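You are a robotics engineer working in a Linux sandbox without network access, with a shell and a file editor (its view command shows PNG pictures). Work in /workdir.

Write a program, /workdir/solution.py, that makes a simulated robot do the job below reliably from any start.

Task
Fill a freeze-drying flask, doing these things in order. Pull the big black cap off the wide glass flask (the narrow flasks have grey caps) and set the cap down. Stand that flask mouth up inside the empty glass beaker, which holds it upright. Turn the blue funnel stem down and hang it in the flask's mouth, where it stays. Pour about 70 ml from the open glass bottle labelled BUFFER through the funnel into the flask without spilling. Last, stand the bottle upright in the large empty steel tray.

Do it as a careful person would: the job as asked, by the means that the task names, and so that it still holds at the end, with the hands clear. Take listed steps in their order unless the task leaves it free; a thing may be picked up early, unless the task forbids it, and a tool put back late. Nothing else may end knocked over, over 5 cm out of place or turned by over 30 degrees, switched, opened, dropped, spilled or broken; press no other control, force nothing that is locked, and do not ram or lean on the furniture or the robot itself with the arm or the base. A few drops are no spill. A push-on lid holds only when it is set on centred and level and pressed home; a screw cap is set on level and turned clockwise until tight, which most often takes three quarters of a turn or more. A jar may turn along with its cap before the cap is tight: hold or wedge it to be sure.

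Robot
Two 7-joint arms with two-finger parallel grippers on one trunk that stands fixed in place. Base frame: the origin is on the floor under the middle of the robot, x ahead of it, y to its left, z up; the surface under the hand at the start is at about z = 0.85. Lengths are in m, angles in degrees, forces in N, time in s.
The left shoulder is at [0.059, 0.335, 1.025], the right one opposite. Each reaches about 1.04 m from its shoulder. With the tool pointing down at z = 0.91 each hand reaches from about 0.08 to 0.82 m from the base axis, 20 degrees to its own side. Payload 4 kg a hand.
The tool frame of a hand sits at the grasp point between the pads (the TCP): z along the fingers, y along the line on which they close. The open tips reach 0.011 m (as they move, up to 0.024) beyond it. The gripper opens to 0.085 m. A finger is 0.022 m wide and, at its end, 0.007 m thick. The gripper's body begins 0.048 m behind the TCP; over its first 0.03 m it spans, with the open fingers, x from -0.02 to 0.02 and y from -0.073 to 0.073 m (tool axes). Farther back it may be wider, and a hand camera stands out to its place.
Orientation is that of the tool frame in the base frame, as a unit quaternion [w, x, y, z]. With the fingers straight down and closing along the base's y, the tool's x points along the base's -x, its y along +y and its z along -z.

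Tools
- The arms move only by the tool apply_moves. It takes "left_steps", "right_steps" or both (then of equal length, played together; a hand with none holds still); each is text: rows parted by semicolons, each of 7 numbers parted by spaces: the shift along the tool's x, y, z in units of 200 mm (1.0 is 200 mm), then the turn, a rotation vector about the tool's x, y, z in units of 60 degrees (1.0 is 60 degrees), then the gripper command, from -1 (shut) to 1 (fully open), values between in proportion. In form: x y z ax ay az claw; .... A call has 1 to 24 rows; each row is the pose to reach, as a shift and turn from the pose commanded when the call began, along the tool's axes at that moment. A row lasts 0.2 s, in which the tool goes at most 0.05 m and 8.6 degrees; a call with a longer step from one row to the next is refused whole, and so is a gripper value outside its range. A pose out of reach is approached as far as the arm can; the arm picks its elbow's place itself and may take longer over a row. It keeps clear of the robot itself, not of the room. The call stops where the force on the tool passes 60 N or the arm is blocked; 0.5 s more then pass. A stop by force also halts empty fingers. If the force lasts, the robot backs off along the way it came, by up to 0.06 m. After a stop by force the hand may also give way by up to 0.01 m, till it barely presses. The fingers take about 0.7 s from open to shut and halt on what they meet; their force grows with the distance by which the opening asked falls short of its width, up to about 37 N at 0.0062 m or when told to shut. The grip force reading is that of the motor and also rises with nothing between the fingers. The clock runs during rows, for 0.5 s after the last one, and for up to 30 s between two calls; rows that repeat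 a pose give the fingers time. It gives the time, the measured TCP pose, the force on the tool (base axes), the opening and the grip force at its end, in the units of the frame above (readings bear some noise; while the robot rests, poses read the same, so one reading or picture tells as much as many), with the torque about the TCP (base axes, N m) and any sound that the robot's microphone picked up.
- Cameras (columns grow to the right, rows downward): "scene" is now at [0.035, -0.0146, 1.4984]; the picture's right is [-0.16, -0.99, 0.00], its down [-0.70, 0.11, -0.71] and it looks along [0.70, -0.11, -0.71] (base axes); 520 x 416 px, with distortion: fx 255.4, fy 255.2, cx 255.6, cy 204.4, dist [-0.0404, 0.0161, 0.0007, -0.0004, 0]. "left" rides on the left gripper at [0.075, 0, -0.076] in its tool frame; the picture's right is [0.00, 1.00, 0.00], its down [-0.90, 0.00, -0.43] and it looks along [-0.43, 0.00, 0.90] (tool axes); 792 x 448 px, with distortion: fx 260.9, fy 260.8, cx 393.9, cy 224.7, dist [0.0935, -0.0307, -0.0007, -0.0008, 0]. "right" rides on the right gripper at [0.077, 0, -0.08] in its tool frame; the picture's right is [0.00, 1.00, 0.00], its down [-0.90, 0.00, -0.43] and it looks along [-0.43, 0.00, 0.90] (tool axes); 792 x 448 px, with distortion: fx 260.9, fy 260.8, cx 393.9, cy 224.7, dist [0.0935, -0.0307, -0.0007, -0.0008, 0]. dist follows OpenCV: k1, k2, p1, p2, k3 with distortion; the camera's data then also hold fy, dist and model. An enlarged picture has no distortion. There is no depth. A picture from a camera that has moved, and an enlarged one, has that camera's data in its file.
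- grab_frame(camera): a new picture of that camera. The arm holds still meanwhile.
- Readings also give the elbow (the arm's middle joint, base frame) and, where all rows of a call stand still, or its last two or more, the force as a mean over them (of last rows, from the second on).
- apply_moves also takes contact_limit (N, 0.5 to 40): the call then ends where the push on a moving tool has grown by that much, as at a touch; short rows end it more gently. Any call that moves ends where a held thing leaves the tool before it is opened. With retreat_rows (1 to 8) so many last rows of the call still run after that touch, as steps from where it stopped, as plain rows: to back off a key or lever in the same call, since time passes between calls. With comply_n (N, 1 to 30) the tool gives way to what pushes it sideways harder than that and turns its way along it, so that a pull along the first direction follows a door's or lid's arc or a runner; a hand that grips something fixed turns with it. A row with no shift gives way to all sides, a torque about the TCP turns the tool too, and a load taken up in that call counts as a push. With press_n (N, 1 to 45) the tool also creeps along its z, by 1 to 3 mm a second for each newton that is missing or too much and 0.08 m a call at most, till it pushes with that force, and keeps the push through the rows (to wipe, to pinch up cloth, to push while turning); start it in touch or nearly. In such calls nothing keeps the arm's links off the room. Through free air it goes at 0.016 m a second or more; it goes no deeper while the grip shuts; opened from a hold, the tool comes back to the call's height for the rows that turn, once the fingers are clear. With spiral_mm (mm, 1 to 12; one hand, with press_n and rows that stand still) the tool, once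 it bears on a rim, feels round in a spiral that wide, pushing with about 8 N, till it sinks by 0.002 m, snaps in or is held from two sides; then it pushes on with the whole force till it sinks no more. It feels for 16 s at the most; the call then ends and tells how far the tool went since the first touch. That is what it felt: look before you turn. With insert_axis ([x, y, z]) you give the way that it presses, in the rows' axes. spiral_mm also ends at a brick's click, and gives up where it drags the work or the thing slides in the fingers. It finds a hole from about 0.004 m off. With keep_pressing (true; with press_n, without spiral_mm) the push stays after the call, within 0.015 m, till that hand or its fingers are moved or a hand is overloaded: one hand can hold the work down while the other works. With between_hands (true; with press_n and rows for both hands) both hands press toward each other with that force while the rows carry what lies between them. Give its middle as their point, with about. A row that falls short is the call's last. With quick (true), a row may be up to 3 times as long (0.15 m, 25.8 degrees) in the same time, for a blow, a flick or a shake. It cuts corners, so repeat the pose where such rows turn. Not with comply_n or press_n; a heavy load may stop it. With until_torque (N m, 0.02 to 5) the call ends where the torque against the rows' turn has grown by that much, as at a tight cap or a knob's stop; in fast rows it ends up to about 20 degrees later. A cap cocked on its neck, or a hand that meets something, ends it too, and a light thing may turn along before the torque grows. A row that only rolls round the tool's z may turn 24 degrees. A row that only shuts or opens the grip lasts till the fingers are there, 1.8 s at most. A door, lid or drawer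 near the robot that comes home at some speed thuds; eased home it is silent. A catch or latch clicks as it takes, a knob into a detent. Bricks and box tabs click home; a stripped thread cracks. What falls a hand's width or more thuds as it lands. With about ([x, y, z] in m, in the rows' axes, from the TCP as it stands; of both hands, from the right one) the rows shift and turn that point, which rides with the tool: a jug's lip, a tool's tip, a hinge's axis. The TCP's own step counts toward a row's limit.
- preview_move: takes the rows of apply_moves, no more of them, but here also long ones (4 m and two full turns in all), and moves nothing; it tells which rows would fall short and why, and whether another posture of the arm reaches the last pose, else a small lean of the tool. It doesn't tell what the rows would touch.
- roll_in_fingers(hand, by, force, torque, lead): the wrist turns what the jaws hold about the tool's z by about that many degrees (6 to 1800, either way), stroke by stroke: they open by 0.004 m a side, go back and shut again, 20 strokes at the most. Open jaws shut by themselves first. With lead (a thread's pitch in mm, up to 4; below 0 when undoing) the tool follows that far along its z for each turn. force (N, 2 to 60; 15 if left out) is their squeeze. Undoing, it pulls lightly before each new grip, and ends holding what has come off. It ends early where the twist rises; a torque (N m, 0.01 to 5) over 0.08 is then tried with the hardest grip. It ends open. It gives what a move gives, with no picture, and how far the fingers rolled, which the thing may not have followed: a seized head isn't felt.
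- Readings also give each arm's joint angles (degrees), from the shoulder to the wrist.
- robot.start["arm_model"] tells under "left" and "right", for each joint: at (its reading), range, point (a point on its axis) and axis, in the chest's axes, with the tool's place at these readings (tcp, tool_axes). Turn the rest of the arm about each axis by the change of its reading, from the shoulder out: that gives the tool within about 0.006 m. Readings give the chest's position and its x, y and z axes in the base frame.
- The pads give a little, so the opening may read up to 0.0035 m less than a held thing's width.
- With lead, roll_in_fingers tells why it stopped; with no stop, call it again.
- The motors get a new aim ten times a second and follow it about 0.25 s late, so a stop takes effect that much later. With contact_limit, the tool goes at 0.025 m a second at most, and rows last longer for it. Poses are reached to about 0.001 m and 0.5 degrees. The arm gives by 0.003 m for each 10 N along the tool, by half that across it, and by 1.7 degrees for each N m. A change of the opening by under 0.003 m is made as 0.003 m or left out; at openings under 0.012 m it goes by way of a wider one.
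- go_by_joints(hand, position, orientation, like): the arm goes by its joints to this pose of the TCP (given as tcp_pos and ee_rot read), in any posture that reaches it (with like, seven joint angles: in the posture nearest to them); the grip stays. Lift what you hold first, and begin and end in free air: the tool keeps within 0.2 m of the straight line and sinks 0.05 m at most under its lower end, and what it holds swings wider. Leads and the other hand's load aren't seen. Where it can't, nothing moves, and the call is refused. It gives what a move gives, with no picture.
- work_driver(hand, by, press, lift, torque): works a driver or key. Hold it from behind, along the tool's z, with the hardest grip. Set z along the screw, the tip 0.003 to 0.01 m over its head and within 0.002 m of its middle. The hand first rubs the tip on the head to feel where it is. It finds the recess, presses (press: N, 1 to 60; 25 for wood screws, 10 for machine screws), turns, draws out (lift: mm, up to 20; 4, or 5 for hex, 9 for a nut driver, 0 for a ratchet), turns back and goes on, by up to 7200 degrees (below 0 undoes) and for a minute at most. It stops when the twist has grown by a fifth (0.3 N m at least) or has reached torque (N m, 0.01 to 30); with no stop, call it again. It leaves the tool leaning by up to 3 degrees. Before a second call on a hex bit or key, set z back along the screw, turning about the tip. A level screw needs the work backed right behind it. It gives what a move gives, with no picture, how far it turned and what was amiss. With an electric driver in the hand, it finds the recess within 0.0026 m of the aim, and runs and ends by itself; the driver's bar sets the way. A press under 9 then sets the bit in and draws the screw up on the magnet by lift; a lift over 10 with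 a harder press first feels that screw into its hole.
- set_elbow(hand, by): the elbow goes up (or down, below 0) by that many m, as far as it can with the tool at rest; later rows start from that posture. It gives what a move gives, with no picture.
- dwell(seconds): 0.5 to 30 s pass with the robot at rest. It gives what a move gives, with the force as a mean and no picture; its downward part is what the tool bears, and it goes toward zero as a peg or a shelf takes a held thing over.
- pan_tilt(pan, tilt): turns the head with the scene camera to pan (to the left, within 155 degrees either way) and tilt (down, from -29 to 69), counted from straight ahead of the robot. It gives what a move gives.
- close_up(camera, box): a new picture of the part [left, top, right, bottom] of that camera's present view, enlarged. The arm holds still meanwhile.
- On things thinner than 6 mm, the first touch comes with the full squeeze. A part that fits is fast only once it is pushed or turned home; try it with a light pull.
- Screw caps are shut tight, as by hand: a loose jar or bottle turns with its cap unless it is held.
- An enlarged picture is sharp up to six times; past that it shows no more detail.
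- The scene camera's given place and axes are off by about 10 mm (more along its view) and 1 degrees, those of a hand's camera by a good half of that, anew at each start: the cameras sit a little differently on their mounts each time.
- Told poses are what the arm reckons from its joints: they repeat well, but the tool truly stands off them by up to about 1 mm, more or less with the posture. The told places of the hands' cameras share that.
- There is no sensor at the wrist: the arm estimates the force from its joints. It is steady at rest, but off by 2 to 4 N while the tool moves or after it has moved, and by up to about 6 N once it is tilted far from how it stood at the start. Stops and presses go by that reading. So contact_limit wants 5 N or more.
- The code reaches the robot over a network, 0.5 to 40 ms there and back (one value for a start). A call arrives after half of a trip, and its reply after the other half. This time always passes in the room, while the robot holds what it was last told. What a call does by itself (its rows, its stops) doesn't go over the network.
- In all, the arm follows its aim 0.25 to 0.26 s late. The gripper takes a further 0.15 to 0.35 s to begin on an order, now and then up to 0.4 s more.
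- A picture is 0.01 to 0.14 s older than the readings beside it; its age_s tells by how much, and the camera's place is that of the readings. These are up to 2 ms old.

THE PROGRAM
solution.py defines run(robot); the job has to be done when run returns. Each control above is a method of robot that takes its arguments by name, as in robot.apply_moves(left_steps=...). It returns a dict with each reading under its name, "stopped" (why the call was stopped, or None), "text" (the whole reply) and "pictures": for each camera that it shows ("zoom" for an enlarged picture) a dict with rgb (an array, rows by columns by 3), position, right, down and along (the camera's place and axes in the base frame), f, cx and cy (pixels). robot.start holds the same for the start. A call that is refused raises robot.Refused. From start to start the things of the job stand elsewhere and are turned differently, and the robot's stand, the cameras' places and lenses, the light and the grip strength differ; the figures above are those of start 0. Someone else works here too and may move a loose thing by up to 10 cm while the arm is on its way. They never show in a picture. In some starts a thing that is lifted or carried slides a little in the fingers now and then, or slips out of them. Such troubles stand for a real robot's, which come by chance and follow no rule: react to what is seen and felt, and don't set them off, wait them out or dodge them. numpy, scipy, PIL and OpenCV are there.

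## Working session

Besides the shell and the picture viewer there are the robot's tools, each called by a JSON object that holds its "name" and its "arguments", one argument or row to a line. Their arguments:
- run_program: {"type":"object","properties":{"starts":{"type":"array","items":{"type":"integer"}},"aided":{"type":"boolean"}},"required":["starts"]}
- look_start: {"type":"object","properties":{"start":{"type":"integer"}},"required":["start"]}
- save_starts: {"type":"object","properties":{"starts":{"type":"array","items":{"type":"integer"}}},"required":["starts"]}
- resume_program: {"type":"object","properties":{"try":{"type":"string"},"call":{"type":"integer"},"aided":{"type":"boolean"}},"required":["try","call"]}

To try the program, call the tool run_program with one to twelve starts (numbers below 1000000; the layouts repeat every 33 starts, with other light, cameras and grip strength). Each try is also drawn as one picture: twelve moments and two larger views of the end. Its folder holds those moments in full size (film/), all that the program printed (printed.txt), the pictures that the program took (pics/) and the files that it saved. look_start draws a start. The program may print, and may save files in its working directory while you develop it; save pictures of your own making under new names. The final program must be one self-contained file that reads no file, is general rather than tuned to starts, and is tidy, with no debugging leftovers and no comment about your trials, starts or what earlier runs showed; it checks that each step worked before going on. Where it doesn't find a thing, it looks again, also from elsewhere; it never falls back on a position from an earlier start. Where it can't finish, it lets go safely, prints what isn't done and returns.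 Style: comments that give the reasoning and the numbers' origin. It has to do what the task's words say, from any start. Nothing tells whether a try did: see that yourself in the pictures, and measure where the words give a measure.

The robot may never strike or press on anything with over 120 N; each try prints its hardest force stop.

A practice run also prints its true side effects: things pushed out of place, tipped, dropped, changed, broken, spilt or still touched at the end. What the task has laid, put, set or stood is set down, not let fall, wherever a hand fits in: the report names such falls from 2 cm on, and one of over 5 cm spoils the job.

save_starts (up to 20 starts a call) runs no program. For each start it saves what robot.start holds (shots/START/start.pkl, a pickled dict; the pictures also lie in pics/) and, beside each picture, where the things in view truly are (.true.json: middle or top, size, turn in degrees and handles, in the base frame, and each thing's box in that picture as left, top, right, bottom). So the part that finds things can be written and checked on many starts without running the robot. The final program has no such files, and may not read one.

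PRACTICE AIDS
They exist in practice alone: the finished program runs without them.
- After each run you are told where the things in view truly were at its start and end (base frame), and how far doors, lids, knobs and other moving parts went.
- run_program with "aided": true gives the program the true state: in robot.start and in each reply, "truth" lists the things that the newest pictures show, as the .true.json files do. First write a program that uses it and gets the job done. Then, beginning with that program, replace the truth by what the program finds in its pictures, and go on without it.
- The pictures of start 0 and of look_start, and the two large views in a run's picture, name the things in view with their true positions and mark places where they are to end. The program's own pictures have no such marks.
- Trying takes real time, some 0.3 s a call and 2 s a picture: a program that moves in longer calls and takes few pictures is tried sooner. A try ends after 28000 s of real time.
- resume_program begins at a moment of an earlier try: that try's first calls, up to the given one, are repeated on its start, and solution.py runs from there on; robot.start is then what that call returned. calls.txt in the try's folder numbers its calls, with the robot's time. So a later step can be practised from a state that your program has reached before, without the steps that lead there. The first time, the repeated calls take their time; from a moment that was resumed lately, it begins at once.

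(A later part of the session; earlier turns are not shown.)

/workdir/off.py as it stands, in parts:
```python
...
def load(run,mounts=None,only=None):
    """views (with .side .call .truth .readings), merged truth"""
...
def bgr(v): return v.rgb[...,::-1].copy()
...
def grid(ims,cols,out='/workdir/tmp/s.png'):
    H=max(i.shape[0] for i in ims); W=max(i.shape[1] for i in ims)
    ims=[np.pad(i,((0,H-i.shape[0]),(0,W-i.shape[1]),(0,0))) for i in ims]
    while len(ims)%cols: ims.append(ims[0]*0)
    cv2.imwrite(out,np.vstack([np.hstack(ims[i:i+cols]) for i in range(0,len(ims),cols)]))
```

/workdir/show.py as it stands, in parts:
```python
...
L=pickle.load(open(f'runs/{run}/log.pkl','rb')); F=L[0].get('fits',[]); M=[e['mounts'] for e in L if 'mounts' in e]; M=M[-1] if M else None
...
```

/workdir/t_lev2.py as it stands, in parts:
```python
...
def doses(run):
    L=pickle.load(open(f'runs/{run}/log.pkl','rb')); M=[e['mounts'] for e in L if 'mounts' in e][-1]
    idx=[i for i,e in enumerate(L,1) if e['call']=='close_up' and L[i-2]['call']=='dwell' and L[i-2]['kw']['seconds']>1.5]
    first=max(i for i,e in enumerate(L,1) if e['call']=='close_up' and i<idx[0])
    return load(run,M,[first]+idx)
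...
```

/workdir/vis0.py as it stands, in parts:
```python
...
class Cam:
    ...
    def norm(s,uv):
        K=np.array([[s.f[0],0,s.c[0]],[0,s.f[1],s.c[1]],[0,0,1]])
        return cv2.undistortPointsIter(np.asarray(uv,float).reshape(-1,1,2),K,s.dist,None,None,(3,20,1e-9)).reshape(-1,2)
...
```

```bash
cd /workdir; for n in 6 9 11 13 14 17; do echo "== $n"; cat runs/018_start$n/printed.txt | cut -c1-1500; done; python hold.py runs/018_start{6,7,8,9,10,11,12,13,15,16,17} | grep -v "tray\|beaker slid"; ls runs/018_start14; free -m
```

```text
== 6
  [99 set_down right False]Trouble: the flask did not go into the beaker @99.
  [114 set_down right False]Trouble: the flask did not go into the beaker @114.
  [126 set_down right False]Trouble: the flask did not go into the beaker @126.
  [138 gauge right False]Trouble: the wide flask is not seen in the hand @138.
  [148 gauge right False]Trouble: the wide flask is not seen in the hand @148.
  [164 set_down right False]Trouble: the flask did not go into the beaker @164.
  [174 gauge right False]Trouble: the wide flask is not seen in the hand @174.
  [183 gauge right False]Trouble: the wide flask is not seen in the hand @183.
Not done: standing the flask in the beaker; hanging the funnel in the flask; pouring 70 ml; standing the bottle in the tray
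real 635 cpu 102 calls 195 refused 6
== 9
  [60 gauge right False]68.0:w 71.0:w 74.0:w 75.3:w Done; the flask holds about 68 ml.
real 546 cpu 68 calls 214 refused 3
== 11
  [59 gauge right False]  STOPPED 113 go_by_joints stopped (left hand): the held thing left the tool; the commanded pose is now the measured one
  heard 113 thud
Trouble: the funnel slipped out of the left hand @114.
Trouble: the funnel was not found @162.
Trouble: the funnel was not found @213.
Trouble: the funnel was not found @262.
Trouble: the funnel was not found @314.
Trouble: the funnel was not found @364.
Trouble: the funnel was not found @411.
Trouble: the funnel was not found @457.
Not done: hanging the funnel in the flask; pouring 70 ml; standing the bottle in the tray
real 1173 cpu 126 calls 458 refused 1
== 13
Trouble: the funnel is not where it was @109.
  [118 hunt funnel None]88.0:55 89.7:37 90.1:42 Done; the flask holds about 70 ml.
real 688 cpu 67 calls 240 refused 3
== 14
  [59 gauge right False]
== 17
  [65 set_down right False]Trouble: the cap met something on its way down @65.
  [71 set_down right False]Trouble: the cap met something on its way down @71.
  [77 set_down right False]Trouble: the cap met something on its way down @77.
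  [83 set_down right False]Trouble: the cap met something on its way down @83.
  [89 set_down right False]Trouble: the cap met something on its way down @89.
  [96 set_down right False]Trouble: the cap met something on its way down @96.
  [102 set_down right False]Trouble: the cap met something on its way down @102.
  [109 set_down right False]Trouble: the cap met something on its way down @109.
  [114 set_down right False]Not done: setting the cap down; standing the flask in the beaker; hanging the funnel in the flask; pouring 70 ml; standing the bottle in the tray
real 426 cpu 59 calls 127 refused 2
018_start6
   82-83  flask slid r[-15.  -0. -13.] g0.0529>0.0503 tilt14
   97-98  flask slid r[-2.  0. -7.] g0.0503>0.0503 tilt38
   112-113  flask slid r[ -3.  -0. -22.] g0.0503>0.0503 tilt65
   162-163  flask slid r[ 1. -0. -7.] g0.0503>0.0503 tilt65
   191-192  flask LEFT HAND [481. -17. 914.]>[482.  51. 880.] tilt90
   191-192 funnel MOVED [476. 170. 912.]>[475. 204. 912.] tilt0
018_start7
018_start8
   80-81  flask slid r[-5.  0.  2.] g0.0528>0.0505 tilt38
   145-146 funnel LEFT HAND [397. -14. 972.]>[403. -15. 966.] tilt177
018_start9
018_start10
   38-39 sk cap slid l[-4.  0.  6.] g0.0581>0.0581 tilt91
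   84-85  flask slid r[-4.  0. -1.] g0.0507>0.0503 tilt3
018_start11
   42-43 sk cap slid l[-2. -1.  4.] g0.058>0.058 tilt67
   43-44 sk cap slid l[-5. -0.  4.] g0.058>0.058 tilt48
   112-113 funnel LEFT HAND [ 540.  402. 1154.]>[653. 219. 880.] tilt113
018_start12
   40-41 sk cap slid l[-1.  0.  4.] g0.058>0.058 tilt90
   80-81  flask slid r[-9.  0. -5.] g0.0524>0.0507 tilt27
   84-85  flask slid r[-6. -0. -1.] g0.0507>0.0504 tilt17
018_start13
   81-82  flask slid r[-5.  0.  3.] g0.0536>0.0504 tilt38
   107-108 funnel MOVED [375. 268. 912.]>[394. 256. 913.] tilt0
   109-110 funnel MOVED [398. 253. 913.]>[457. 216. 912.] tilt0
018_start15
   42-43 sk cap slid l[-3.  0.  5.] g0.058>0.058 tilt78
   43-44 sk cap slid l[-6. -0.  4.] g0.058>0.058 tilt46
   106-107 funnel MOVED [479. 453. 912.]>[499. 481. 913.] tilt0
   108-109 funnel MOVED [501. 483. 913.]>[511. 497. 912.] tilt0
018_start16
   41-42 sk cap slid l[-2.  0.  4.] g0.058>0.058 tilt90
   43-44 sk cap slid l[-3. -0.  6.] g0.058>0.058 tilt70
   44-45 sk cap slid l[-4.  1.  0.] g0.058>0.058 tilt46
   136-137 funnel slid r[-6. -1. -6.] g0.006>0.0052 tilt176
018_start17
   114-115 sk cap LEFT HAND [400. 294. 904.]>[401. 307. 877.] tilt0
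calls.txt
film
film.png
pics
printed.txt
solution.py
               total        used        free      shared  buff/cache   available
Mem:            3984         313        3092          13         806        3671
Swap:              0           0           0
```

```bash
cd /workdir; python show.py 018_start6 70 130 | cut -c1-190; cat runs/018_start14/calls.txt | tail -8 | cut -c1-200
```

```text
   f100 CAP fit<settle<find [69, 70] s [0.62] c [1.] d [-0.3 -0.3 -0.4] 0.0° err [-0.6  1.1 -0.4]
   f101 CAP fit<settle<<genexp [69, 70] s [0.62] c [1.] d [-0.4  3.7 -0.3] 0.0° err [-0.8  1.1 -0.3]
71 go_by l t167 [0.48 0.05 1.14] g0.0580 F [2 1 0]  
72 apply r t168 [ 0.694 -0.055  1.04 ] g0.0600 F [ 0  0 -1]  
73 go_by r t170 [ 0.632 -0.116  1.286] g0.0600 F [ 1  2 -2]  
74 go_by r t173 [ 0.479 -0.083  1.285] g0.0600 F [ 0  2 -2]  
75 apply r t175 [ 0.479 -0.083  1.285] g0.0751 F [ 0  2 -2]  
   f105 FLASK fit<fits<gauge [76, 77] s [0.65 0.17] c [1.3 0.2] d [0.6 0.4 0.1] 0.2° err [ 0.1 -0.5 -0.8]
78 apply r t178 [ 0.48  -0.036  1.232] g0.0751 F [ 2  2 -3]  
   f106 FLASK fit<fits<gauge [79, 80] s [0.65 0.17] c [1.3 0.2] d [-0.1 -0.3 -0.1] 0.0° err [ 0.1 -0.8 -0.8]
81 apply r t182 [0.481 0.    1.184] g0.0751 F [ 0  2 -2]  
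82 apply r t183 [0.48  0.001 1.185] g0.0529 F [ 0  3 -4]  
83 apply l t185 [0.48 0.05 1.14] g0.0852 F [4 1 0]  
84 apply l t187 [0.48  0.196 1.176] g0.0852 F [2 0 2]  
85 go_by l t190 [0.3  0.56 1.22] g0.0852 F [0 1 1]  
86 go_by r t195 [ 0.586 -0.21   1.146] g0.0503 F [ 0  0 -3]  
87 dwell r t197 [ 0.586 -0.209  1.147] g0.0503 F [ 0  0 -3]  
88 go_by l t201 [0.393 0.775 1.262] g0.0852 F [-1  1  0]  
89 go_by l t204 [0.688 0.678 1.41 ] g0.0852 F [-3  5  0]  
90 go_by l t206 [0.82  0.227 1.359] g0.0852 F [-1  3  2]  
91 go_by l t209 [ 0.589 -0.059  1.11 ] g0.0852 F [2 2 1]  
   f107 CAP fit<settle<confirm [92, 93] s [0.61] c [1.] d [-0.5 -0.1 -0.1] 0.0° err [-1.1  1.  -0.1]
   f108 BEAKER fit<settle<find [92, 93] s [0.77 0.32] c [1. 1.] d [ 0.5 -2.8 -0. ] 0.0° err [ 0.5 -4.   0.5]
   f109 BEAKER fit<settle<<genexp [92, 93] s [0.76 0.3 ] c [1. 1.] d [-1.4 -0.7 -0.1] 0.0° err [ 0.7 -3.9  0.4]
   f113 FUNNEL fit<settle<confirm [92, 93] s [0.59] c [0.6] d [-0.7  2.   0. ] 0.0° err [-0.2 -8.3  0.5]
   f114 BOTTLE fit<settle<confirm [92, 93] s [0.26 0.54] c [1. 1.] d [ 0.1 -4.9  0.1] 0.0° err [-0.5 -4.3  0.1]
   f115 FLASK fit<fits<gauge [92, 93] s [0.82 0.19] c [0.6 1. ] d [1.6 0.  2.8] 2.5° err [20.   6.   3.1]
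94 apply r t211 [ 0.587 -0.212  1.085] g0.0503 F [ 1 -1 -2]  
   f116 CAP fit<settle<confirm [95, 96] s [0.6] c [1.] d [-0.  -0.3 -0. ] 0.0° err [-0.7  0.8 -0. ]
   f117 BEAKER fit<settle<find [95, 96] s [0.81 0.34] c [0.8 1. ] d [ 0.4  0.1 -0.1] 0.0° err [ 0.9 -3.9  0.4]
   f118 BEAKER fit<settle<<genexp [95, 96] s [0.81 0.31] c [0.8 1. ] d [-1.9  0.2 -0.1] 0.0° err [ 0.7 -3.8  0.4]
   f122 FUNNEL fit<settle<confirm [95, 96] s [0.59] c [0.6] d [-0.5  2.3  0. ] 0.0° err [-0.1 -7.9  0.5]
   f123 BOTTLE fit<settle<confirm [95, 96] s [0.42 0.56] c [1.  0.8] d [ 0.4 -3.7  0.1] 0.0° err [-0.3 -3.1  0.1]
   f124 FLASK fit<fits<gauge [95, 96] s [0.59 0.13] c [0.8 1. ] d [0.7 0.5 0.2] 1.0° err [20.7  5.6  1.8]
97 apply r t213 [ 0.588 -0.211  1.085] g0.0503 F [ 0  0 -1]  
98 apply r t214 [ 0.588 -0.212  1.067] g0.0503 F [ 0  0 -2] stopped in row 2 (right hand): the force 
99 dwell r t216 [ 0.588 -0.211  1.067] g0.0503 F [ 1  0 -2]  
100 go_by l t219 [0.801 0.149 1.354] g0.0852 F [0 2 2]  
101 go_by l t221 [0.724 0.564 1.446] g0.0852 F [-3  4  3]  
102 go_by l t224 [0.448 0.731 1.308] g0.0852 F [-1  2  1]  
103 go_by l t227 [0.3  0.56 1.22] g0.0852 F [0 2 1]  
104 apply r t228 [ 0.588 -0.211  1.141] g0.0503 F [-2  0 -4]  
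105 go_by r t229 [ 0.588 -0.212  1.145] g0.0503 F [-1 -1 -2]  
106 go_by l t238 [0.591 0.007 1.151] g0.0852 F [0 1 1]  
   f125 CAP fit<settle<confirm [107, 108] s [0.61] c [1.] d [-0.4 -0.1 -0.1] 0.0° err [-1.1  1.  -0.1]
   f126 BEAKER fit<settle<find [107, 108] s [0.8  0.29] c [1. 1.] d [-3.4  2.   0.1] 0.0° err [-0.5 -2.9  0.6]
   f127 BEAKER fit<settle<<genexp [107, 108] s [0.79 0.3 ] c [1. 1.] d [ 0.4 -0.3  0.1] 0.0° err [-0.7 -3.3  0.6]
   f131 FUNNEL fit<settle<confirm [107, 108] s [0.6] c [0.9] d [-0.4  2.1  0. ] 0.0° err [ 0.  -8.1  0.5]
   f132 BOTTLE fit<settle<confirm [107, 108] s [0.15 0.53] c [1. 1.] d [-0.2 -6.8  0.3] 0.0° err [-0.9 -6.1  0.3]
   f133 FLASK fit<fits<gauge [107, 108] s [0.82 0.12] c [0.6 1. ] d [ 1.4  0.3 -0.2] 2.2° err [29.   8.1 -2. ]
109 apply r t240 [ 0.586 -0.209  1.085] g0.0503 F [ 0  0 -2]  
   f134 CAP fit<settle<confirm [110, 111] s [0.6] c [1.] d [-0.2 -0.1 -0.1] 0.0° err [-0.8  1.  -0.1]
   f135 BEAKER fit<settle<find [110, 111] s [0.83 0.32] c [0.8 1. ] d [-0.1  0.  -0.1] 0.0° err [-0.6 -2.9  0.4]
   f136 BEAKER fit<settle<<genexp [110, 111] s [0.83 0.32] c [0.8 1. ] d [ 0.   0.1 -0.1] 0.0° err [-0.5 -2.8  0.4]
   f140 FUNNEL fit<settle<confirm [110, 111] s [0.59] c [0.7] d [-0.1  2.   0. ] 0.0° err [ 0.3 -8.2  0.5]
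   f141 BOTTLE fit<settle<confirm [110, 111] s [0.38 0.53] c [1.  0.7] d [ 0.9 -3.5  0.1] 0.0° err [ 0.2 -2.8  0.1]
   f142 FLASK fit<fits<gauge [110, 111] s [0.68 0.11] c [0.7 1. ] d [-0.2  0.   0.2] 0.0° err [29.1  8.1 -2.9]
112 apply r t241 [ 0.586 -0.21   1.085] g0.0503 F [-1  0 -2]  
113 apply r t245 [ 0.585 -0.209  1.013] g0.0503 F [ 0  0 -1] stopped in row 4 (right hand): the force 
114 dwell r t247 [ 0.585 -0.209  1.014] g0.0503 F [ 0  0 -1]  
115 go_by l t254 [0.3   0.56  1.219] g0.0852 F [1 1 2]  
116 apply r t256 [ 0.585 -0.209  1.14 ] g0.0503 F [-1 -1 -2]  
117 go_by r t257 [ 0.586 -0.209  1.146] g0.0503 F [ 0 -1 -1]  
118 go_by l t266 [ 0.587 -0.06   1.11 ] g0.0852 F [3 1 0]  
   f143 CAP fit<settle<confirm [119, 120] s [0.61] c [1.] d [ 0.  -0.4 -0. ] 0.0° err [-0.6  0.7 -0. ]
   f144 BEAKER fit<settle<find [119, 120] s [0.78 0.28] c [1. 1.] d [ 4.8  2.1 -0. ] 0.0° err [-0.9 -3.8  0.5]
   f145 BEAKER fit<settle<<genexp [119, 120] s [0.78 0.26] c [1. 1.] d [-1.2 -1.2 -0.1] 0.0° err [-0.8 -3.1  0.4]
   f149 FUNNEL fit<settle<confirm [119, 120] s [0.59] c [0.5] d [-0.6  2.2  0. ] 0.0° err [-0.2 -8.   0.5]
   f150 BOTTLE fit<settle<confirm [119, 120] s [0.63 0.55] c [1. 1.] d [ 0.1 -4.   0.1] 0.0° err [-0.6 -3.4  0.1]
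   f151 FLASK fit<fits<gauge [119, 120] s [0.25 0.16] c [0.6 1. ] d [-7.  -1.7 -3.4] 4.8° err [ 35.4   9.5 -23.8]
   f166 FLASK fit<fits<gauge [119, 120] s [0.26 0.14] c [1.5 2. ] d [19.6  5.   0.1] 9.6° err [ 71.7  18.8 -58.6]
121 apply r t275 [ 0.592 -0.206  1.088] g0.0503 F [-1  0 -2]  
   f227 CAP fit<settle<confirm [122, 123] s [0.6] c [1.] d [-0.3  0.2 -0. ] 0.0° err [-0.9  1.3 -0. ]
   f228 BEAKER fit<settle<find [122, 123] s [0.83 0.22] c [0.8 1. ] d [ 0.1  0.8 -0.1] 0.0° err [-0.8 -3.   0.4]
   f229 BEAKER fit<settle<<genexp [122, 123] s [0.83 0.22] c [0.8 1. ] d [-1.9  0.8 -0.1] 0.0° err [-0.8 -3.   0.4]
   f233 FUNNEL fit<settle<confirm [122, 123] s [0.59] c [0.7] d [-1.   2.8  0. ] 0.0° err [-0.6 -7.4  0.5]
   f234 BOTTLE fit<settle<confirm [122, 123] s [0.4 0.5] c [1. 1.] d [ 0.4 -0.2 -0.1] 0.0° err [-0.2  0.5 -0.1]
   f235 FLASK fit<fits<gauge [122, 123] s [0.16 0.12] c [0.6 1. ] d [-1.5 -0.2 -1.1] 1.2° err [ 36.2  10.4 -22.3]
   f246 FLASK fit<fits<gauge [122, 123] s [0.22 0.3 ] c [1.5 1. ] d [16.7  4.2 -2.1] 6.8° err [ 41.   11.3 -53.8]
   f249 FLASK fit<fits<gauge [122, 123] s [0.17 0.25] c [1.6 1. ] d [2.  1.  0.3] 0.6° err [ 35.3  10.5 -63.1]
124 apply r t282 [ 0.592 -0.206  1.09 ] g0.0503 F [-1  0 -3]  
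125 apply r t286 [ 0.592 -0.206  1.021] g0.0503 F [-2  0 -4] stopped in row 4 (right hand): the force 
126 dwell r t288 [ 0.592 -0.206  1.022] g0.0503 F [-1  0 -4]  
127 go_by l t295 [0.3  0.56 1.22] g0.0852 F [1 1 1]  
128 apply r t297 [ 0.592 -0.205  1.147] g0.0503 F [-1  0 -3]  
129 go_by r t298 [ 0.592 -0.205  1.15 ] g0.0503 F [-2  0 -1]  
130 go_by l t302 [0.439 0.675 1.307] g0.0852 F [-2  2  0]  
156 340.8 s apply_moves
157 342.8 s apply_moves
158 344.1 s apply_moves
159 344.1 s grab_frame
160 345.9 s apply_moves
161 345.9 s grab_frame
162 349.3 s go_by_joints
163 352.2 s go_by_joints
```

View /workdir/runs/018_start6/film.png

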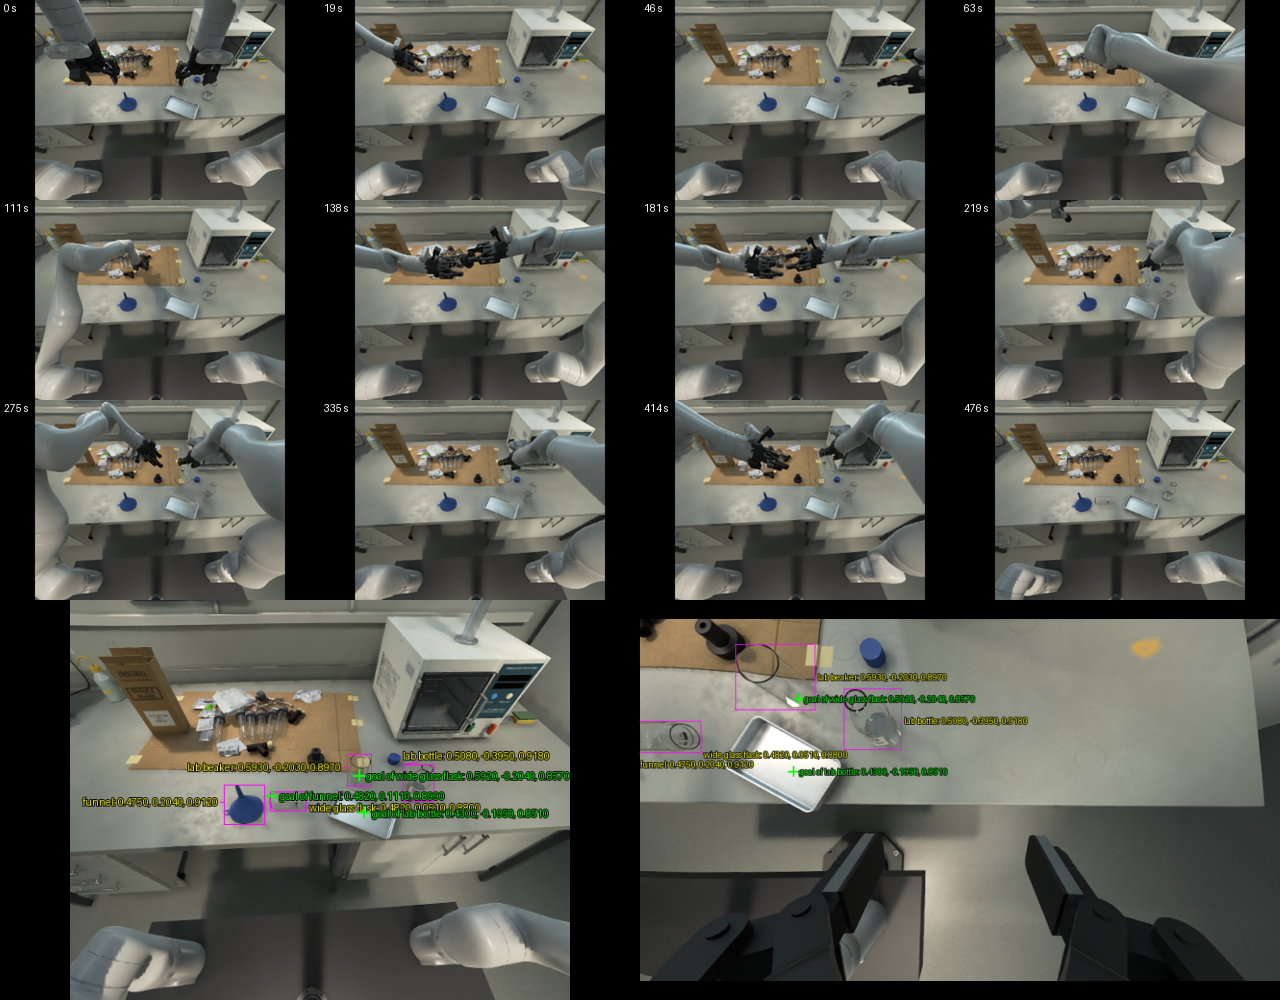

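```bash
cd /workdir; S=450 python show.py 018_start6 -f 115 124 133 106
```

```text
(no output)
```

View /workdir/tmp/s.png

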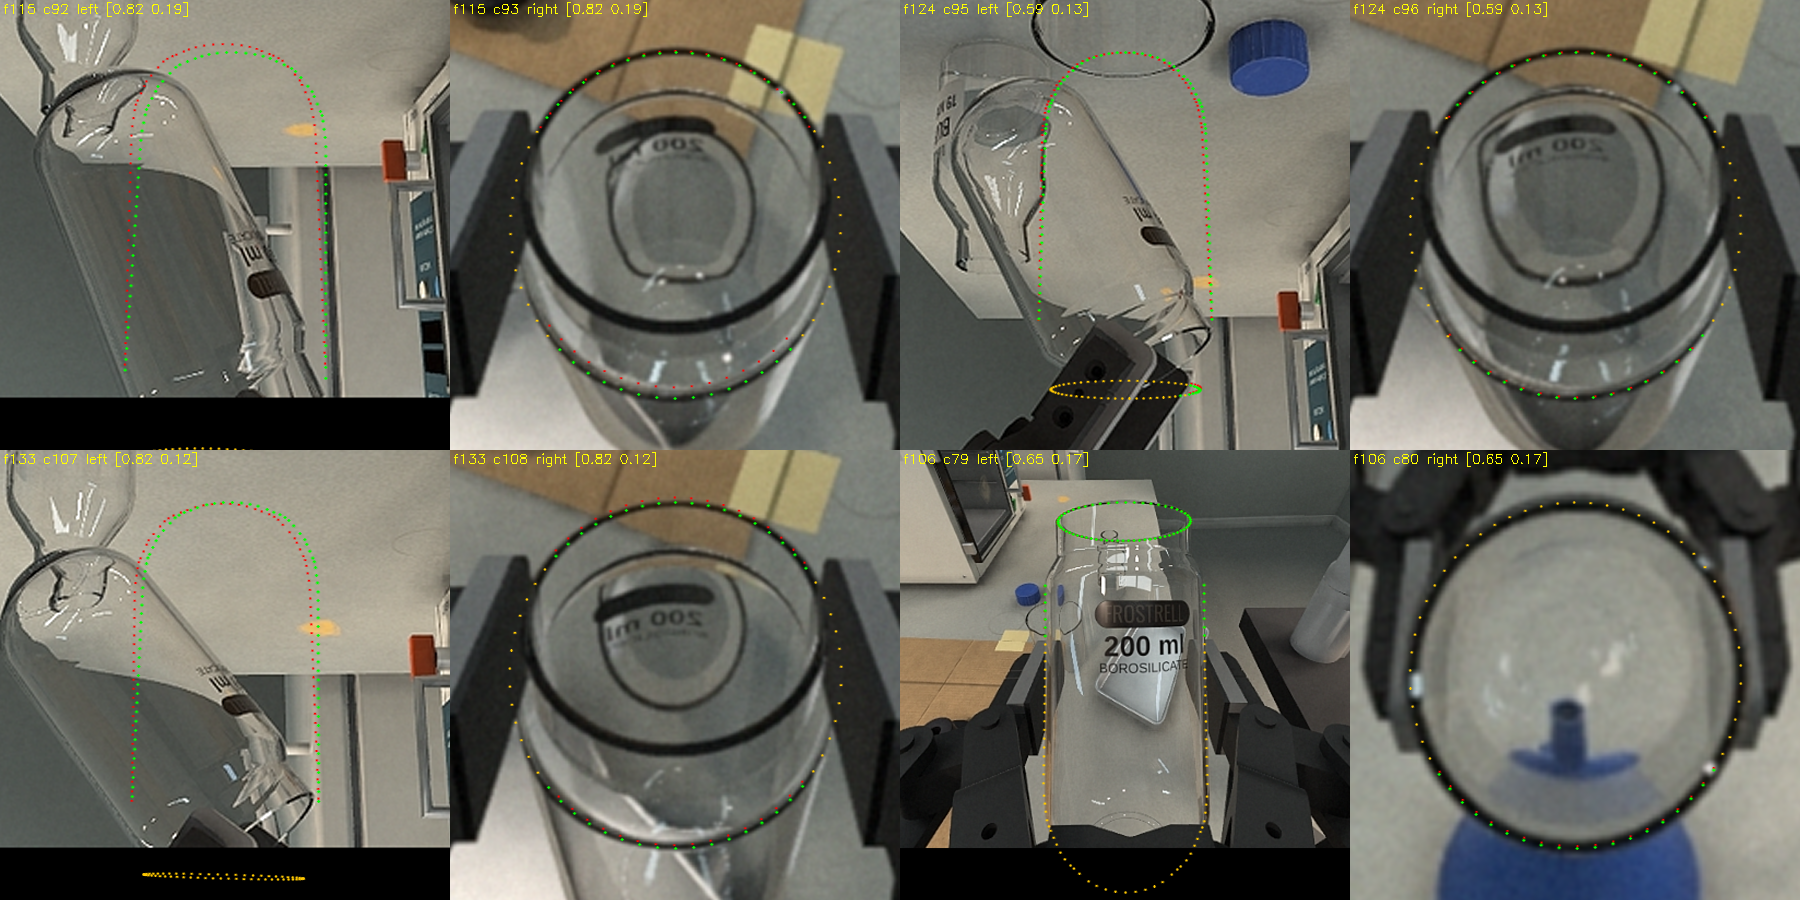

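```bash
cd /workdir; cat > t_neck.py <<'E'
import sys,pickle,numpy as np,glob
from scipy.spatial.transform import Rotation as Ro
np.set_printoptions(precision=1,suppress=True)
for run in sys.argv[1:]:
    try: L=pickle.load(open(f'{run}/log.pkl','rb'))
    except: continue
    for i,e in enumerate(L):
        r=e['reply']
        if 'left_tcp_pos' in r and r['left_grasp_force']>10 and r['right_grasp_force']>10 and r['right_finger_gap']>.048:
            o=[]
            for k in (i,i+1,i+2):
                r=L[k]['reply']; t=[t for t in r.get('truth',[]) if t['name']=='wide glass flask']
                w,x,y,z=r['right_ee_rot']; loc=Ro.from_quat([x,y,z,w]).inv().apply(np.array(t[0]['centre'])-r['right_tcp_pos']) if t else np.zeros(3)
                o.append(f"g{r['right_finger_gap']} f{r['right_grasp_force']} {loc*1000} d{np.linalg.norm(loc)*1000:.1f} t{t[0]['tilt'] if t else ''}")
            print(run[5:],*o,sep=' | '); break
E
python t_neck.py runs/01[5-8]*; python show.py 018_start11 98 116 | cut -c1-170; python show.py 018_start17 50 72 | cut -c1-170
```

```text
015_start3 | g0.0504 f40.2 [-39.   -0.2  56.6] d68.7 t43 | g0.0504 f39.6 [-39.8  -0.3  56.2] d68.9 t43 | g0.0504 f40.1 [-39.8  -0.1  56.1] d68.8 t43
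015_start4 | g0.0504 f39.2 [-40.    0.9  55.5] d68.5 t40 | g0.0504 f39.4 [-39.6   0.9  55.3] d68.0 t40 | g0.0504 f39.3 [-39.7   0.8  55.2] d68.0 t40
015_start5 | g0.0511 f39.9 [-37.7  -1.   56. ] d67.5 t44 | g0.0511 f39.5 [-38.2  -1.   55.6] d67.5 t44 | g0.0511 f39.9 [-38.   -1.   55.7] d67.4 t44
017_start3 | g0.0508 f40.1 [-38.7  -0.4  56.2] d68.2 t44 | g0.0508 f40.3 [-39.3  -0.5  56.4] d68.8 t44 | g0.0508 f40.3 [-39.2  -0.6  56.4] d68.7 t44
017_start5 | g0.0511 f40.3 [-38.2  -1.   55.8] d67.7 t44 | g0.0511 f40.0 [-38.3  -0.9  55.5] d67.5 t44 | g0.0511 f40.1 [-38.3  -0.9  55.5] d67.5 t44
018_start10 | g0.0507 f43.2 [-39.1   0.2  54.7] d67.2 t41 | g0.0507 f43.5 [-40.   -0.8  54.6] d67.7 t40 | g0.0507 f43.1 [-40.   -0.8  54.6] d67.7 t40
018_start11 | g0.0515 f36.3 [-38.8  -1.1  54.9] d67.3 t41 | g0.0513 f36.0 [-39.5   0.1  55.1] d67.8 t40 | g0.0513 f35.5 [-39.5   0.2  55. ] d67.8 t40
018_start12 | g0.0524 f34.7 [-37.8   0.5  53.1] d65.2 t41 | g0.0507 f34.9 [-46.7   0.6  47.7] d66.8 t27 | g0.0507 f34.4 [-46.7   0.7  47.8] d66.8 t27
018_start13 | g0.0536 f37.0 [-37.3  -1.3  53.3] d65.1 t41 | g0.0504 f37.7 [-42.   -1.2  56.3] d70.3 t38 | g0.0504 f38.2 [-41.9  -1.   56.2] d70.0 t38
018_start15 | g0.0511 f36.9 [-38.8   0.3  55.1] d67.4 t41 | g0.0511 f36.3 [-39.7  -1.   54.7] d67.6 t40 | g0.0511 f36.0 [-39.7  -1.   54.8] d67.7 t40
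018_start16 | g0.0512 f35.2 [-39.2  -0.8  54.5] d67.1 t39 | g0.0512 f34.7 [-39.8  -0.1  54.6] d67.5 t39 | g0.0512 f35.8 [-39.8  -0.1  54.6] d67.5 t39
018_start6 | g0.0529 f32.2 [-36.8   0.   52.9] d64.4 t40 | g0.0503 f27.8 [-52.2  -0.1  39.4] d65.4 t14 | g0.0503 f27.4 [-53.1  -0.   39.9] d66.4 t14
018_start7 | g0.0511 f34.3 [-37.8   0.4  54.9] d66.7 t40 | g0.0511 f34.3 [-38.2   1.   55.7] d67.5 t40 | g0.0511 f34.1 [-38.2   1.1  55.7] d67.5 t40
018_start8 | g0.0528 f31.3 [-36.8  -1.2  54.4] d65.7 t40 | g0.0505 f31.9 [-41.5  -1.1  56.4] d70.0 t38 | g0.0505 f32.1 [-41.5  -1.1  56.5] d70.0 t38
018_start9 | g0.0508 f32.6 [-37.    0.1  55.5] d66.7 t40 | g0.0508 f32.1 [-37.6   0.1  55.6] d67.2 t40 | g0.0508 f32.7 [-37.6   0.1  55.6] d67.2 t40
   f126 BEAKER fit<settle<find [98, 99] s [0.57 0.38] c [1.7 1. ] d [-2.9  1.1 -0.3] 0.0° err [ 0.9 -3.   0.2]
   f127 BEAKER fit<settle<<genexp [98, 99] s [0.6  0.36] c [1.7 1. ] d [-1.  -2.7 -0.4] 0.0° err [ 0.7 -2.8  0.1]
   f131 FLASK see_fla<g<make_su [98, 99] s [0.64] c [2.] d [-0.1  1.5  0.1] 0.0° err [-0.2 -0.5 -0.8]
100 go_by r t225 [ 0.3  -0.56  1.22] g0.0752 F [ 1  2 -1]  
101 go_by l t231 [0.546 0.357 1.132] g0.0851 F [-1  1  1]  
102 apply l t232 [0.546 0.357 1.132] g0.0504 F [-1  1  1]  
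   f132 CAP fit<settle<confirm [103] s [0.7] c [0.3] d [ 1.5 -0.2  0. ] 0.0° err [ 2.4 -1.2  0. ]
   f133 BEAKER fit<settle<confirm [103] s [0.79 0.39] c [0.2 0.8] d [ 0.1  0.3 -0. ] 0.0° err [ 1.  -2.7  0.5]
   f134 FUNNEL fit<settle<find [103] s [0.6] c [1.] d [-1.6 -0.2 -0. ] 0.0° err [-8.6 -7.9  0.5]
   f135 FUNNEL fit<settle<<genexp [103] s [0.6] c [1.] d [ 0.3  0.1 -0. ] 0.0° err [-8.8 -7.6  0.5]
   f139 BOTTLE fit<settle<confirm [103] s [0. 0.] c [0. 0.] d [0. 0. 0.] 0.0° err [-0.3 -1.4 -0. ]
104 apply l t234 [0.545 0.357 1.022] g0.0504 F [1 1 0]  
   f140 CAP fit<settle<confirm [105] s [0.] c [0.] d [0. 0. 0.] 0.0° err [ 1. -1. -0.]
   f141 BEAKER fit<settle<confirm [105] s [0. 0.] c [0. 0.] d [0. 0. 0.] 0.0° err [ 0.9 -3.   0.5]
   f142 FUNNEL fit<settle<find [105] s [0.57] c [1.] d [0.4 0.4 0.1] 0.0° err [-8.2 -7.5  0.6]
   f143 FUNNEL fit<settle<<genexp [105] s [0.57] c [1.] d [0.3 0.4 0.1] 0.0° err [-8.3 -7.5  0.6]
   f147 BOTTLE fit<settle<confirm [105] s [0. 0.] c [0. 0.] d [0. 0. 0.] 0.0° err [-0.3 -1.4 -0. ]
106 apply l t238 [0.545 0.357 0.952] g0.0504 F [-1  1  1]  
107 apply l t240 [0.545 0.357 0.952] g0.0179 F [-1  1  1]  
108 apply l t241 [0.545 0.357 0.982] g0.0179 F [-1  2 -1]  
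   f148 FUNNEL fit<fits<gauge [109] s [0.56] c [0.6] d [-0.  -0.2  1. ] 0.3° err [-7.7 -8.   1.6]
110 apply l t244 [0.544 0.357 1.134] g0.0179 F [-1  0 -2]  
   f149 FUNNEL fit<fits<gauge [111] s [0.56] c [0.6] d [ 0. -0.  0.] 0.0° err [-7.9 -7.8  0.7]
112 go_by l t247 [0.516 0.412 1.186] g0.0179 F [-1 -1 -2]  
113 go_by l t249 [0.519 0.36  1.166] g0.0000 F [-1 -1 -1] stopped (left hand): the held thing left thud
114 dwell r t251 [ 0.3  -0.56  1.22] g0.0752 F [0 2 0]  
115 apply l t253 [0.519 0.361 1.166] g0.0851 F [-2 -1 -1]  
116 go_by l t255 [0.505 0.402 1.13 ] g0.0851 F [0 0 0]  
50 apply r t134 [ 0.48  -0.073  1.222] g0.0601 F [ 2 -2  2]  
   f19 CAPPED_FLASK fit<fits<gauge [51, 52] s [0.6  0.48] c [1.2 0.1] d [ 0.1 -0.1 -0.2] 0.0° err [-0.1 -0.4 -0.4]
53 apply r t137 [ 0.48  -0.014  1.211] g0.0601 F [ 1 -2  2]  
54 apply r t139 [ 0.48  -0.014  1.211] g0.0352 F [ 0 -2  1]  
55 apply r t141 [ 0.481 -0.037  1.239] g0.0352 F [2 1 1]  pop
   f20 FLASK fit<fits<gauge [56] s [0.4  0.51] c [1.  0.1] d [-0.  -0.6 -0.3] 0.6° err [-0.1 -0.9 -0.5]
57 apply r t142 [ 0.481 -0.07   1.277] g0.0352 F [ 2 -1  0]  
   f21 CAP fit<fits<gauge [58, 59] s [0.84] c [0.1] d [0.  1.  0.4] 0.8° err [ 0.5  0.1 -0.2]
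   f34 CAP fit<fits<gauge [58, 59] s [0.4] c [0.6] d [0.5 0.1 5.6] 4.7° err [  1.   18.9 -32.8]
   f49 CAP fit<fits<gauge [58, 59] s [0.43] c [0.7] d [ 0.6 -4.  -8.3] 2.1° err [  1.1  17.3 -31.9]
60 go_by r t151 [ 0.742 -0.173  1.172] g0.0352 F [ 2 -1 -1]  
61 go_by r t152 [ 0.636 -0.075  1.115] g0.0352 F [ 2 -2  0]  
   f97 BEAKER fit<settle<confirm [62] s [0.62 0.35] c [1.  0.9] d [ 1.1 -2.  -0. ] 0.0° err [ 2.5 -2.2  0.5]
   f98 FUNNEL fit<settle<confirm [62] s [0.62] c [1.] d [ 0.4  0.4 -0. ] 0.0° err [-0.5 10.2  0.5]
   f99 BOTTLE fit<settle<confirm [62] s [0. 0.] c [0. 0.] d [0. 0. 0.] 0.0° err [ 1.2  1.  -0. ]
63 apply r t154 [ 0.636 -0.075  1.014] g0.0352 F [2 0 0]  
64 apply r t157 [ 0.637 -0.074  0.947] g0.0352 F [ 2 -1  2]  
65 apply r t159 [ 0.637 -0.075  0.923] g0.0352 F [2 0 0]  
66 apply r t161 [ 0.636 -0.075  1.106] g0.0352 F [ 2  0 -1]  
67 go_by r t165 [ 0.639 -0.076  1.115] g0.0352 F [ 2 -1  0]  
   f100 BEAKER fit<settle<confirm [68] s [0.66 0.47] c [1. 1.] d [ 2.3  0.3 -0.1] 0.0° err [3.7 0.1 0.4]
   f101 FUNNEL fit<settle<confirm [68] s [0.62] c [1.] d [-0.2  1.6 -0. ] 0.0° err [-1.  11.5  0.5]
   f102 BOTTLE fit<settle<confirm [68] s [0. 0.] c [0. 0.] d [0. 0. 0.] 0.0° err [ 1.2  1.  -0. ]
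69 apply r t167 [ 0.64  -0.077  1.014] g0.0352 F [ 1 -1  0]  
70 apply r t170 [ 0.639 -0.077  0.947] g0.0352 F [ 1 -1  1]  
71 apply r t172 [ 0.639 -0.077  0.923] g0.0352 F [ 3 -1  0]  
72 apply r t174 [ 0.64  -0.077  1.106] g0.0352 F [1 0 1]  
```

```bash
cd /workdir; cat t_lev2.py; cat t_lev4.py; cat off.py; python t_lev4.py 018_start{7,8,9,10,12,13,15,16}
```

```text
from off import *
from scipy.signal import find_peaks
runs=sys.argv[1:]; rows=[]
zs=np.arange(0,.07,.00025); az=np.arange(-60,61,1.0)
def doses(run):
    L=pickle.load(open(f'runs/{run}/log.pkl','rb')); M=[e['mounts'] for e in L if 'mounts' in e][-1]
    idx=[i for i,e in enumerate(L,1) if e['call']=='close_up' and L[i-2]['call']=='dwell' and L[i-2]['kw']['seconds']>1.5]
    first=max(i for i,e in enumerate(L,1) if e['call']=='close_up' and i<idx[0])
    return load(run,M,[first]+idx)
if __name__=='__main__':
  for n,run in enumerate(runs):
    V,T=doses(run); c=np.array([*T['wide glass flask']['centre'][:2],.854]); h=heading_of(V[0].eye-c)
    W=c+zs[:,None,None]*UP+np.array([level(h+a) for a in az])*.0275
    U=[v.sample('grey',v.pixels(W)) for v in V]; D=[u-U[0] for u in U]; D=[d-np.median(d[:20]) for d in D]; ims=[]
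    print(run,'elev %.0f dist %.2f'%(90-angle_between(V[0].eye-c-UP*.03,UP),np.linalg.norm(V[0].eye-c)),[v.call for v in V])
    for k,d in list(enumerate(D))[7:14]:
        s=np.median(-gaussian_filter1d(d,2.5,axis=0,order=1),1)*2.5*2.5
        im=np.clip(128+400*d,0,255).astype(np.uint8); im=cv2.cvtColor(np.pad(im,((0,0),(0,70))),8)
        cv2.polylines(im,[np.column_stack([150+s*100,np.arange(len(s))]).astype(np.int32)],False,(0,255,0)); ims.append(im[::-1])
        print(run,k,[(round(float(zs[i])*1000,1),round(float(s[i]),2)) for i in find_peaks(s,height=.03)[0]])
    rows.append(np.hstack(ims))
  grid(rows,1)
from t_lev2 import *
for run in sys.argv[1:]:
    run=os.path.basename(run); V,T=doses(run); c=np.array([*T['wide glass flask']['centre'][:2],.854])
    stem=cv2.GaussianBlur(V[0].layers['blue'],(0,0),3)>np.median(V[0].layers['blue'])+.25
    print(run,'elev %.0f dist %.2f'%(90-angle_between(V[0].eye-c-UP*.03,UP),np.linalg.norm(V[0].eye-c)),'stem px',stem.sum(),all(stem_stays(V[0],v) for v in V),[(lambda w,a:round(a) if a else 'w'*int(w))(*read_flask(V[0],v,c)) for v in V[1:]], 'wet ref',[(lambda w,a:round(a) if a else 'w'*int(w))(*read_flask(V[9],v,c)) for v in V[9:]])
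"""offline access to logged runs"""
import sys,pickle,glob,numpy as np,cv2,math,os
sys.path.insert(0,'/workdir/tmp')
os.system('cat /workdir/src/p[1-9].py > /workdir/tmp/prog.py')
import prog as P
from prog import *
np.set_printoptions(precision=4,suppress=True,linewidth=200)
class R:
    Refused=Exception
    def __init__(s,start): s.start=start
    def grab_frame(s,camera): return {'pictures':{camera:s.pic}}
    def close_up(s,camera,box): return {'pictures':{'zoom':s.pic}}
def load(run,mounts=None,only=None):
    """views (with .side .call .truth .readings), merged truth"""
    L=pickle.load(open(f'/workdir/runs/{run}/log.pkl','rb')); rb=R(L[0]['reply']); cell=Cell(rb); V=[]; truth={}
    if mounts: cell.left.mount,cell.right.mount=mounts['left'],mounts['right']
    for i,e in enumerate(L):
        if 'left_tcp_pos' in e['reply']: cell.readings=e['reply']
        for t in e['reply'].get('truth') or []:
            if 'centre' in t: truth[t['name']]=t
        if e['call'] in('grab_frame','close_up') and (only is None or i+1 in only):
            pic=dict(list(e['pictures'].values())[0]); pic['rgb']=cv2.imdecode(pic['rgb'],1); rb.pic=pic
            arm=getattr(cell,e['kw']['camera']); v=cell.look(arm); v.side=arm.side; v.call=i+1; v.truth=dict(truth); v.readings=cell.readings; v.tool=arm.pose; v.gap=arm.gap; v.zoom=e['call']=='close_up'; V.append(v)
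    return V,truth
def bgr(v): return v.rgb[...,::-1].copy()
def dots(im,px,col=(0,255,0),k=1,r=8):
    for q in np.reshape(px,(-1,2)):
        if abs(q).max()<5000: cv2.circle(im,tuple((((q+.5)*k-.5)*16).round().astype(int)),r,col,-1,cv2.LINE_AA,4)
def grid(ims,cols,out='/workdir/tmp/s.png'):
    H=max(i.shape[0] for i in ims); W=max(i.shape[1] for i in ims)
    ims=[np.pad(i,((0,H-i.shape[0]),(0,W-i.shape[1]),(0,0))) for i in ims]
    while len(ims)%cols: ims.append(ims[0]*0)
    cv2.imwrite(out,np.vstack([np.hstack(ims[i:i+cols]) for i in range(0,len(ims),cols)]))
018_start7 elev 26 dist 0.40 stem px 8912 True ['', '', '', '', '', '', '', 'w', 35, 58, 60, 70] wet ref ['', 55, 67, 71]
018_start8 elev 25 dist 0.39 stem px 8678 True ['', '', '', '', '', '', '', 'w', 48, 68] wet ref ['', 68]
018_start9 elev 26 dist 0.39 stem px 8489 True ['', '', 'w', 'w', 'w', 'w'] wet ref []
018_start10 elev 26 dist 0.40 stem px 9064 True ['', '', '', '', '', '', '', 'w', 44, 63, 71] wet ref ['', 64, 71]
018_start12 elev 25 dist 0.40 stem px 8345 True ['', '', '', '', '', '', '', 'w', 26, 47, 61, 65, 68] wet ref ['', 48, 62, 66, 68]
018_start13 elev 26 dist 0.39 stem px 9910 True ['', '', '', '', '', '', '', 23, 40, 45] wet ref ['', 45]
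018_start15 elev 26 dist 0.39 stem px 8983 True ['', '', '', '', '', '', '', 'w', 29, 50, 66, 66, 70] wet ref ['', 50, 66, 66, 71]
018_start16 elev 27 dist 0.39 stem px 8444 True ['', '', '', '', '', '', '', 33, 59, 71] wet ref ['', 72]
```

```bash
cd /workdir; cat > t_pic.py <<'E'
from t_lev2 import *
ims=[]
for a in sys.argv[1:]:
    run,ks=a.split(':'); V,T=doses(run)
    for k in map(int,ks.split(',')):
        im=cv2.resize(bgr(V[k]),(360,360)); cv2.putText(im,f'{run} {k} c{V[k].call}',(3,13),0,.45,(0,255,255),1); ims.append(im)
grid(ims,5)
E
python t_pic.py 018_start9:0,2,3,4,6 018_start13:0,7,8,9,10 018_start15:0,8,9,11,13; cat runs/018_start{7,8,10,12,15,16}/printed.txt
```

```text
88.0:w 91.0:32 94.0:56 95.6:60 96.6:69 Done; the flask holds about 69 ml.
real 711 cpu 66 calls 231 refused 1
88.0:w 91.0:46 93.6:68 Done; the flask holds about 68 ml.
real 631 cpu 64 calls 225 refused 1
Trouble: the bottle is not where it was @91.
  [100 hunt bottle None]88.0:w 91.0:42 94.0:63 94.8:70 Done; the flask holds about 70 ml.
real 730 cpu 62 calls 242 refused 0
  [95 set_down right False]Trouble: the flask did not go into the beaker @95.
88.0:w 91.0:26 94.0:48 96.5:62 97.4:67 97.8:69 Done; the flask holds about 69 ml.
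real 748 cpu 63 calls 248 refused 1
Trouble: the funnel is not where it was @108.
  [117 hunt funnel None]88.0:w 91.0:29 94.0:49 96.3:64 97.0:65 97.5:70 Done; the flask holds about 70 ml.
real 761 cpu 66 calls 252 refused 1
Trouble: the bottle is not where it was @136.
  [146 hunt bottle None]88.0:33 91.0:59 92.3:70 Done; the flask holds about 70 ml.
real 716 cpu 78 calls 236 refused 6
```

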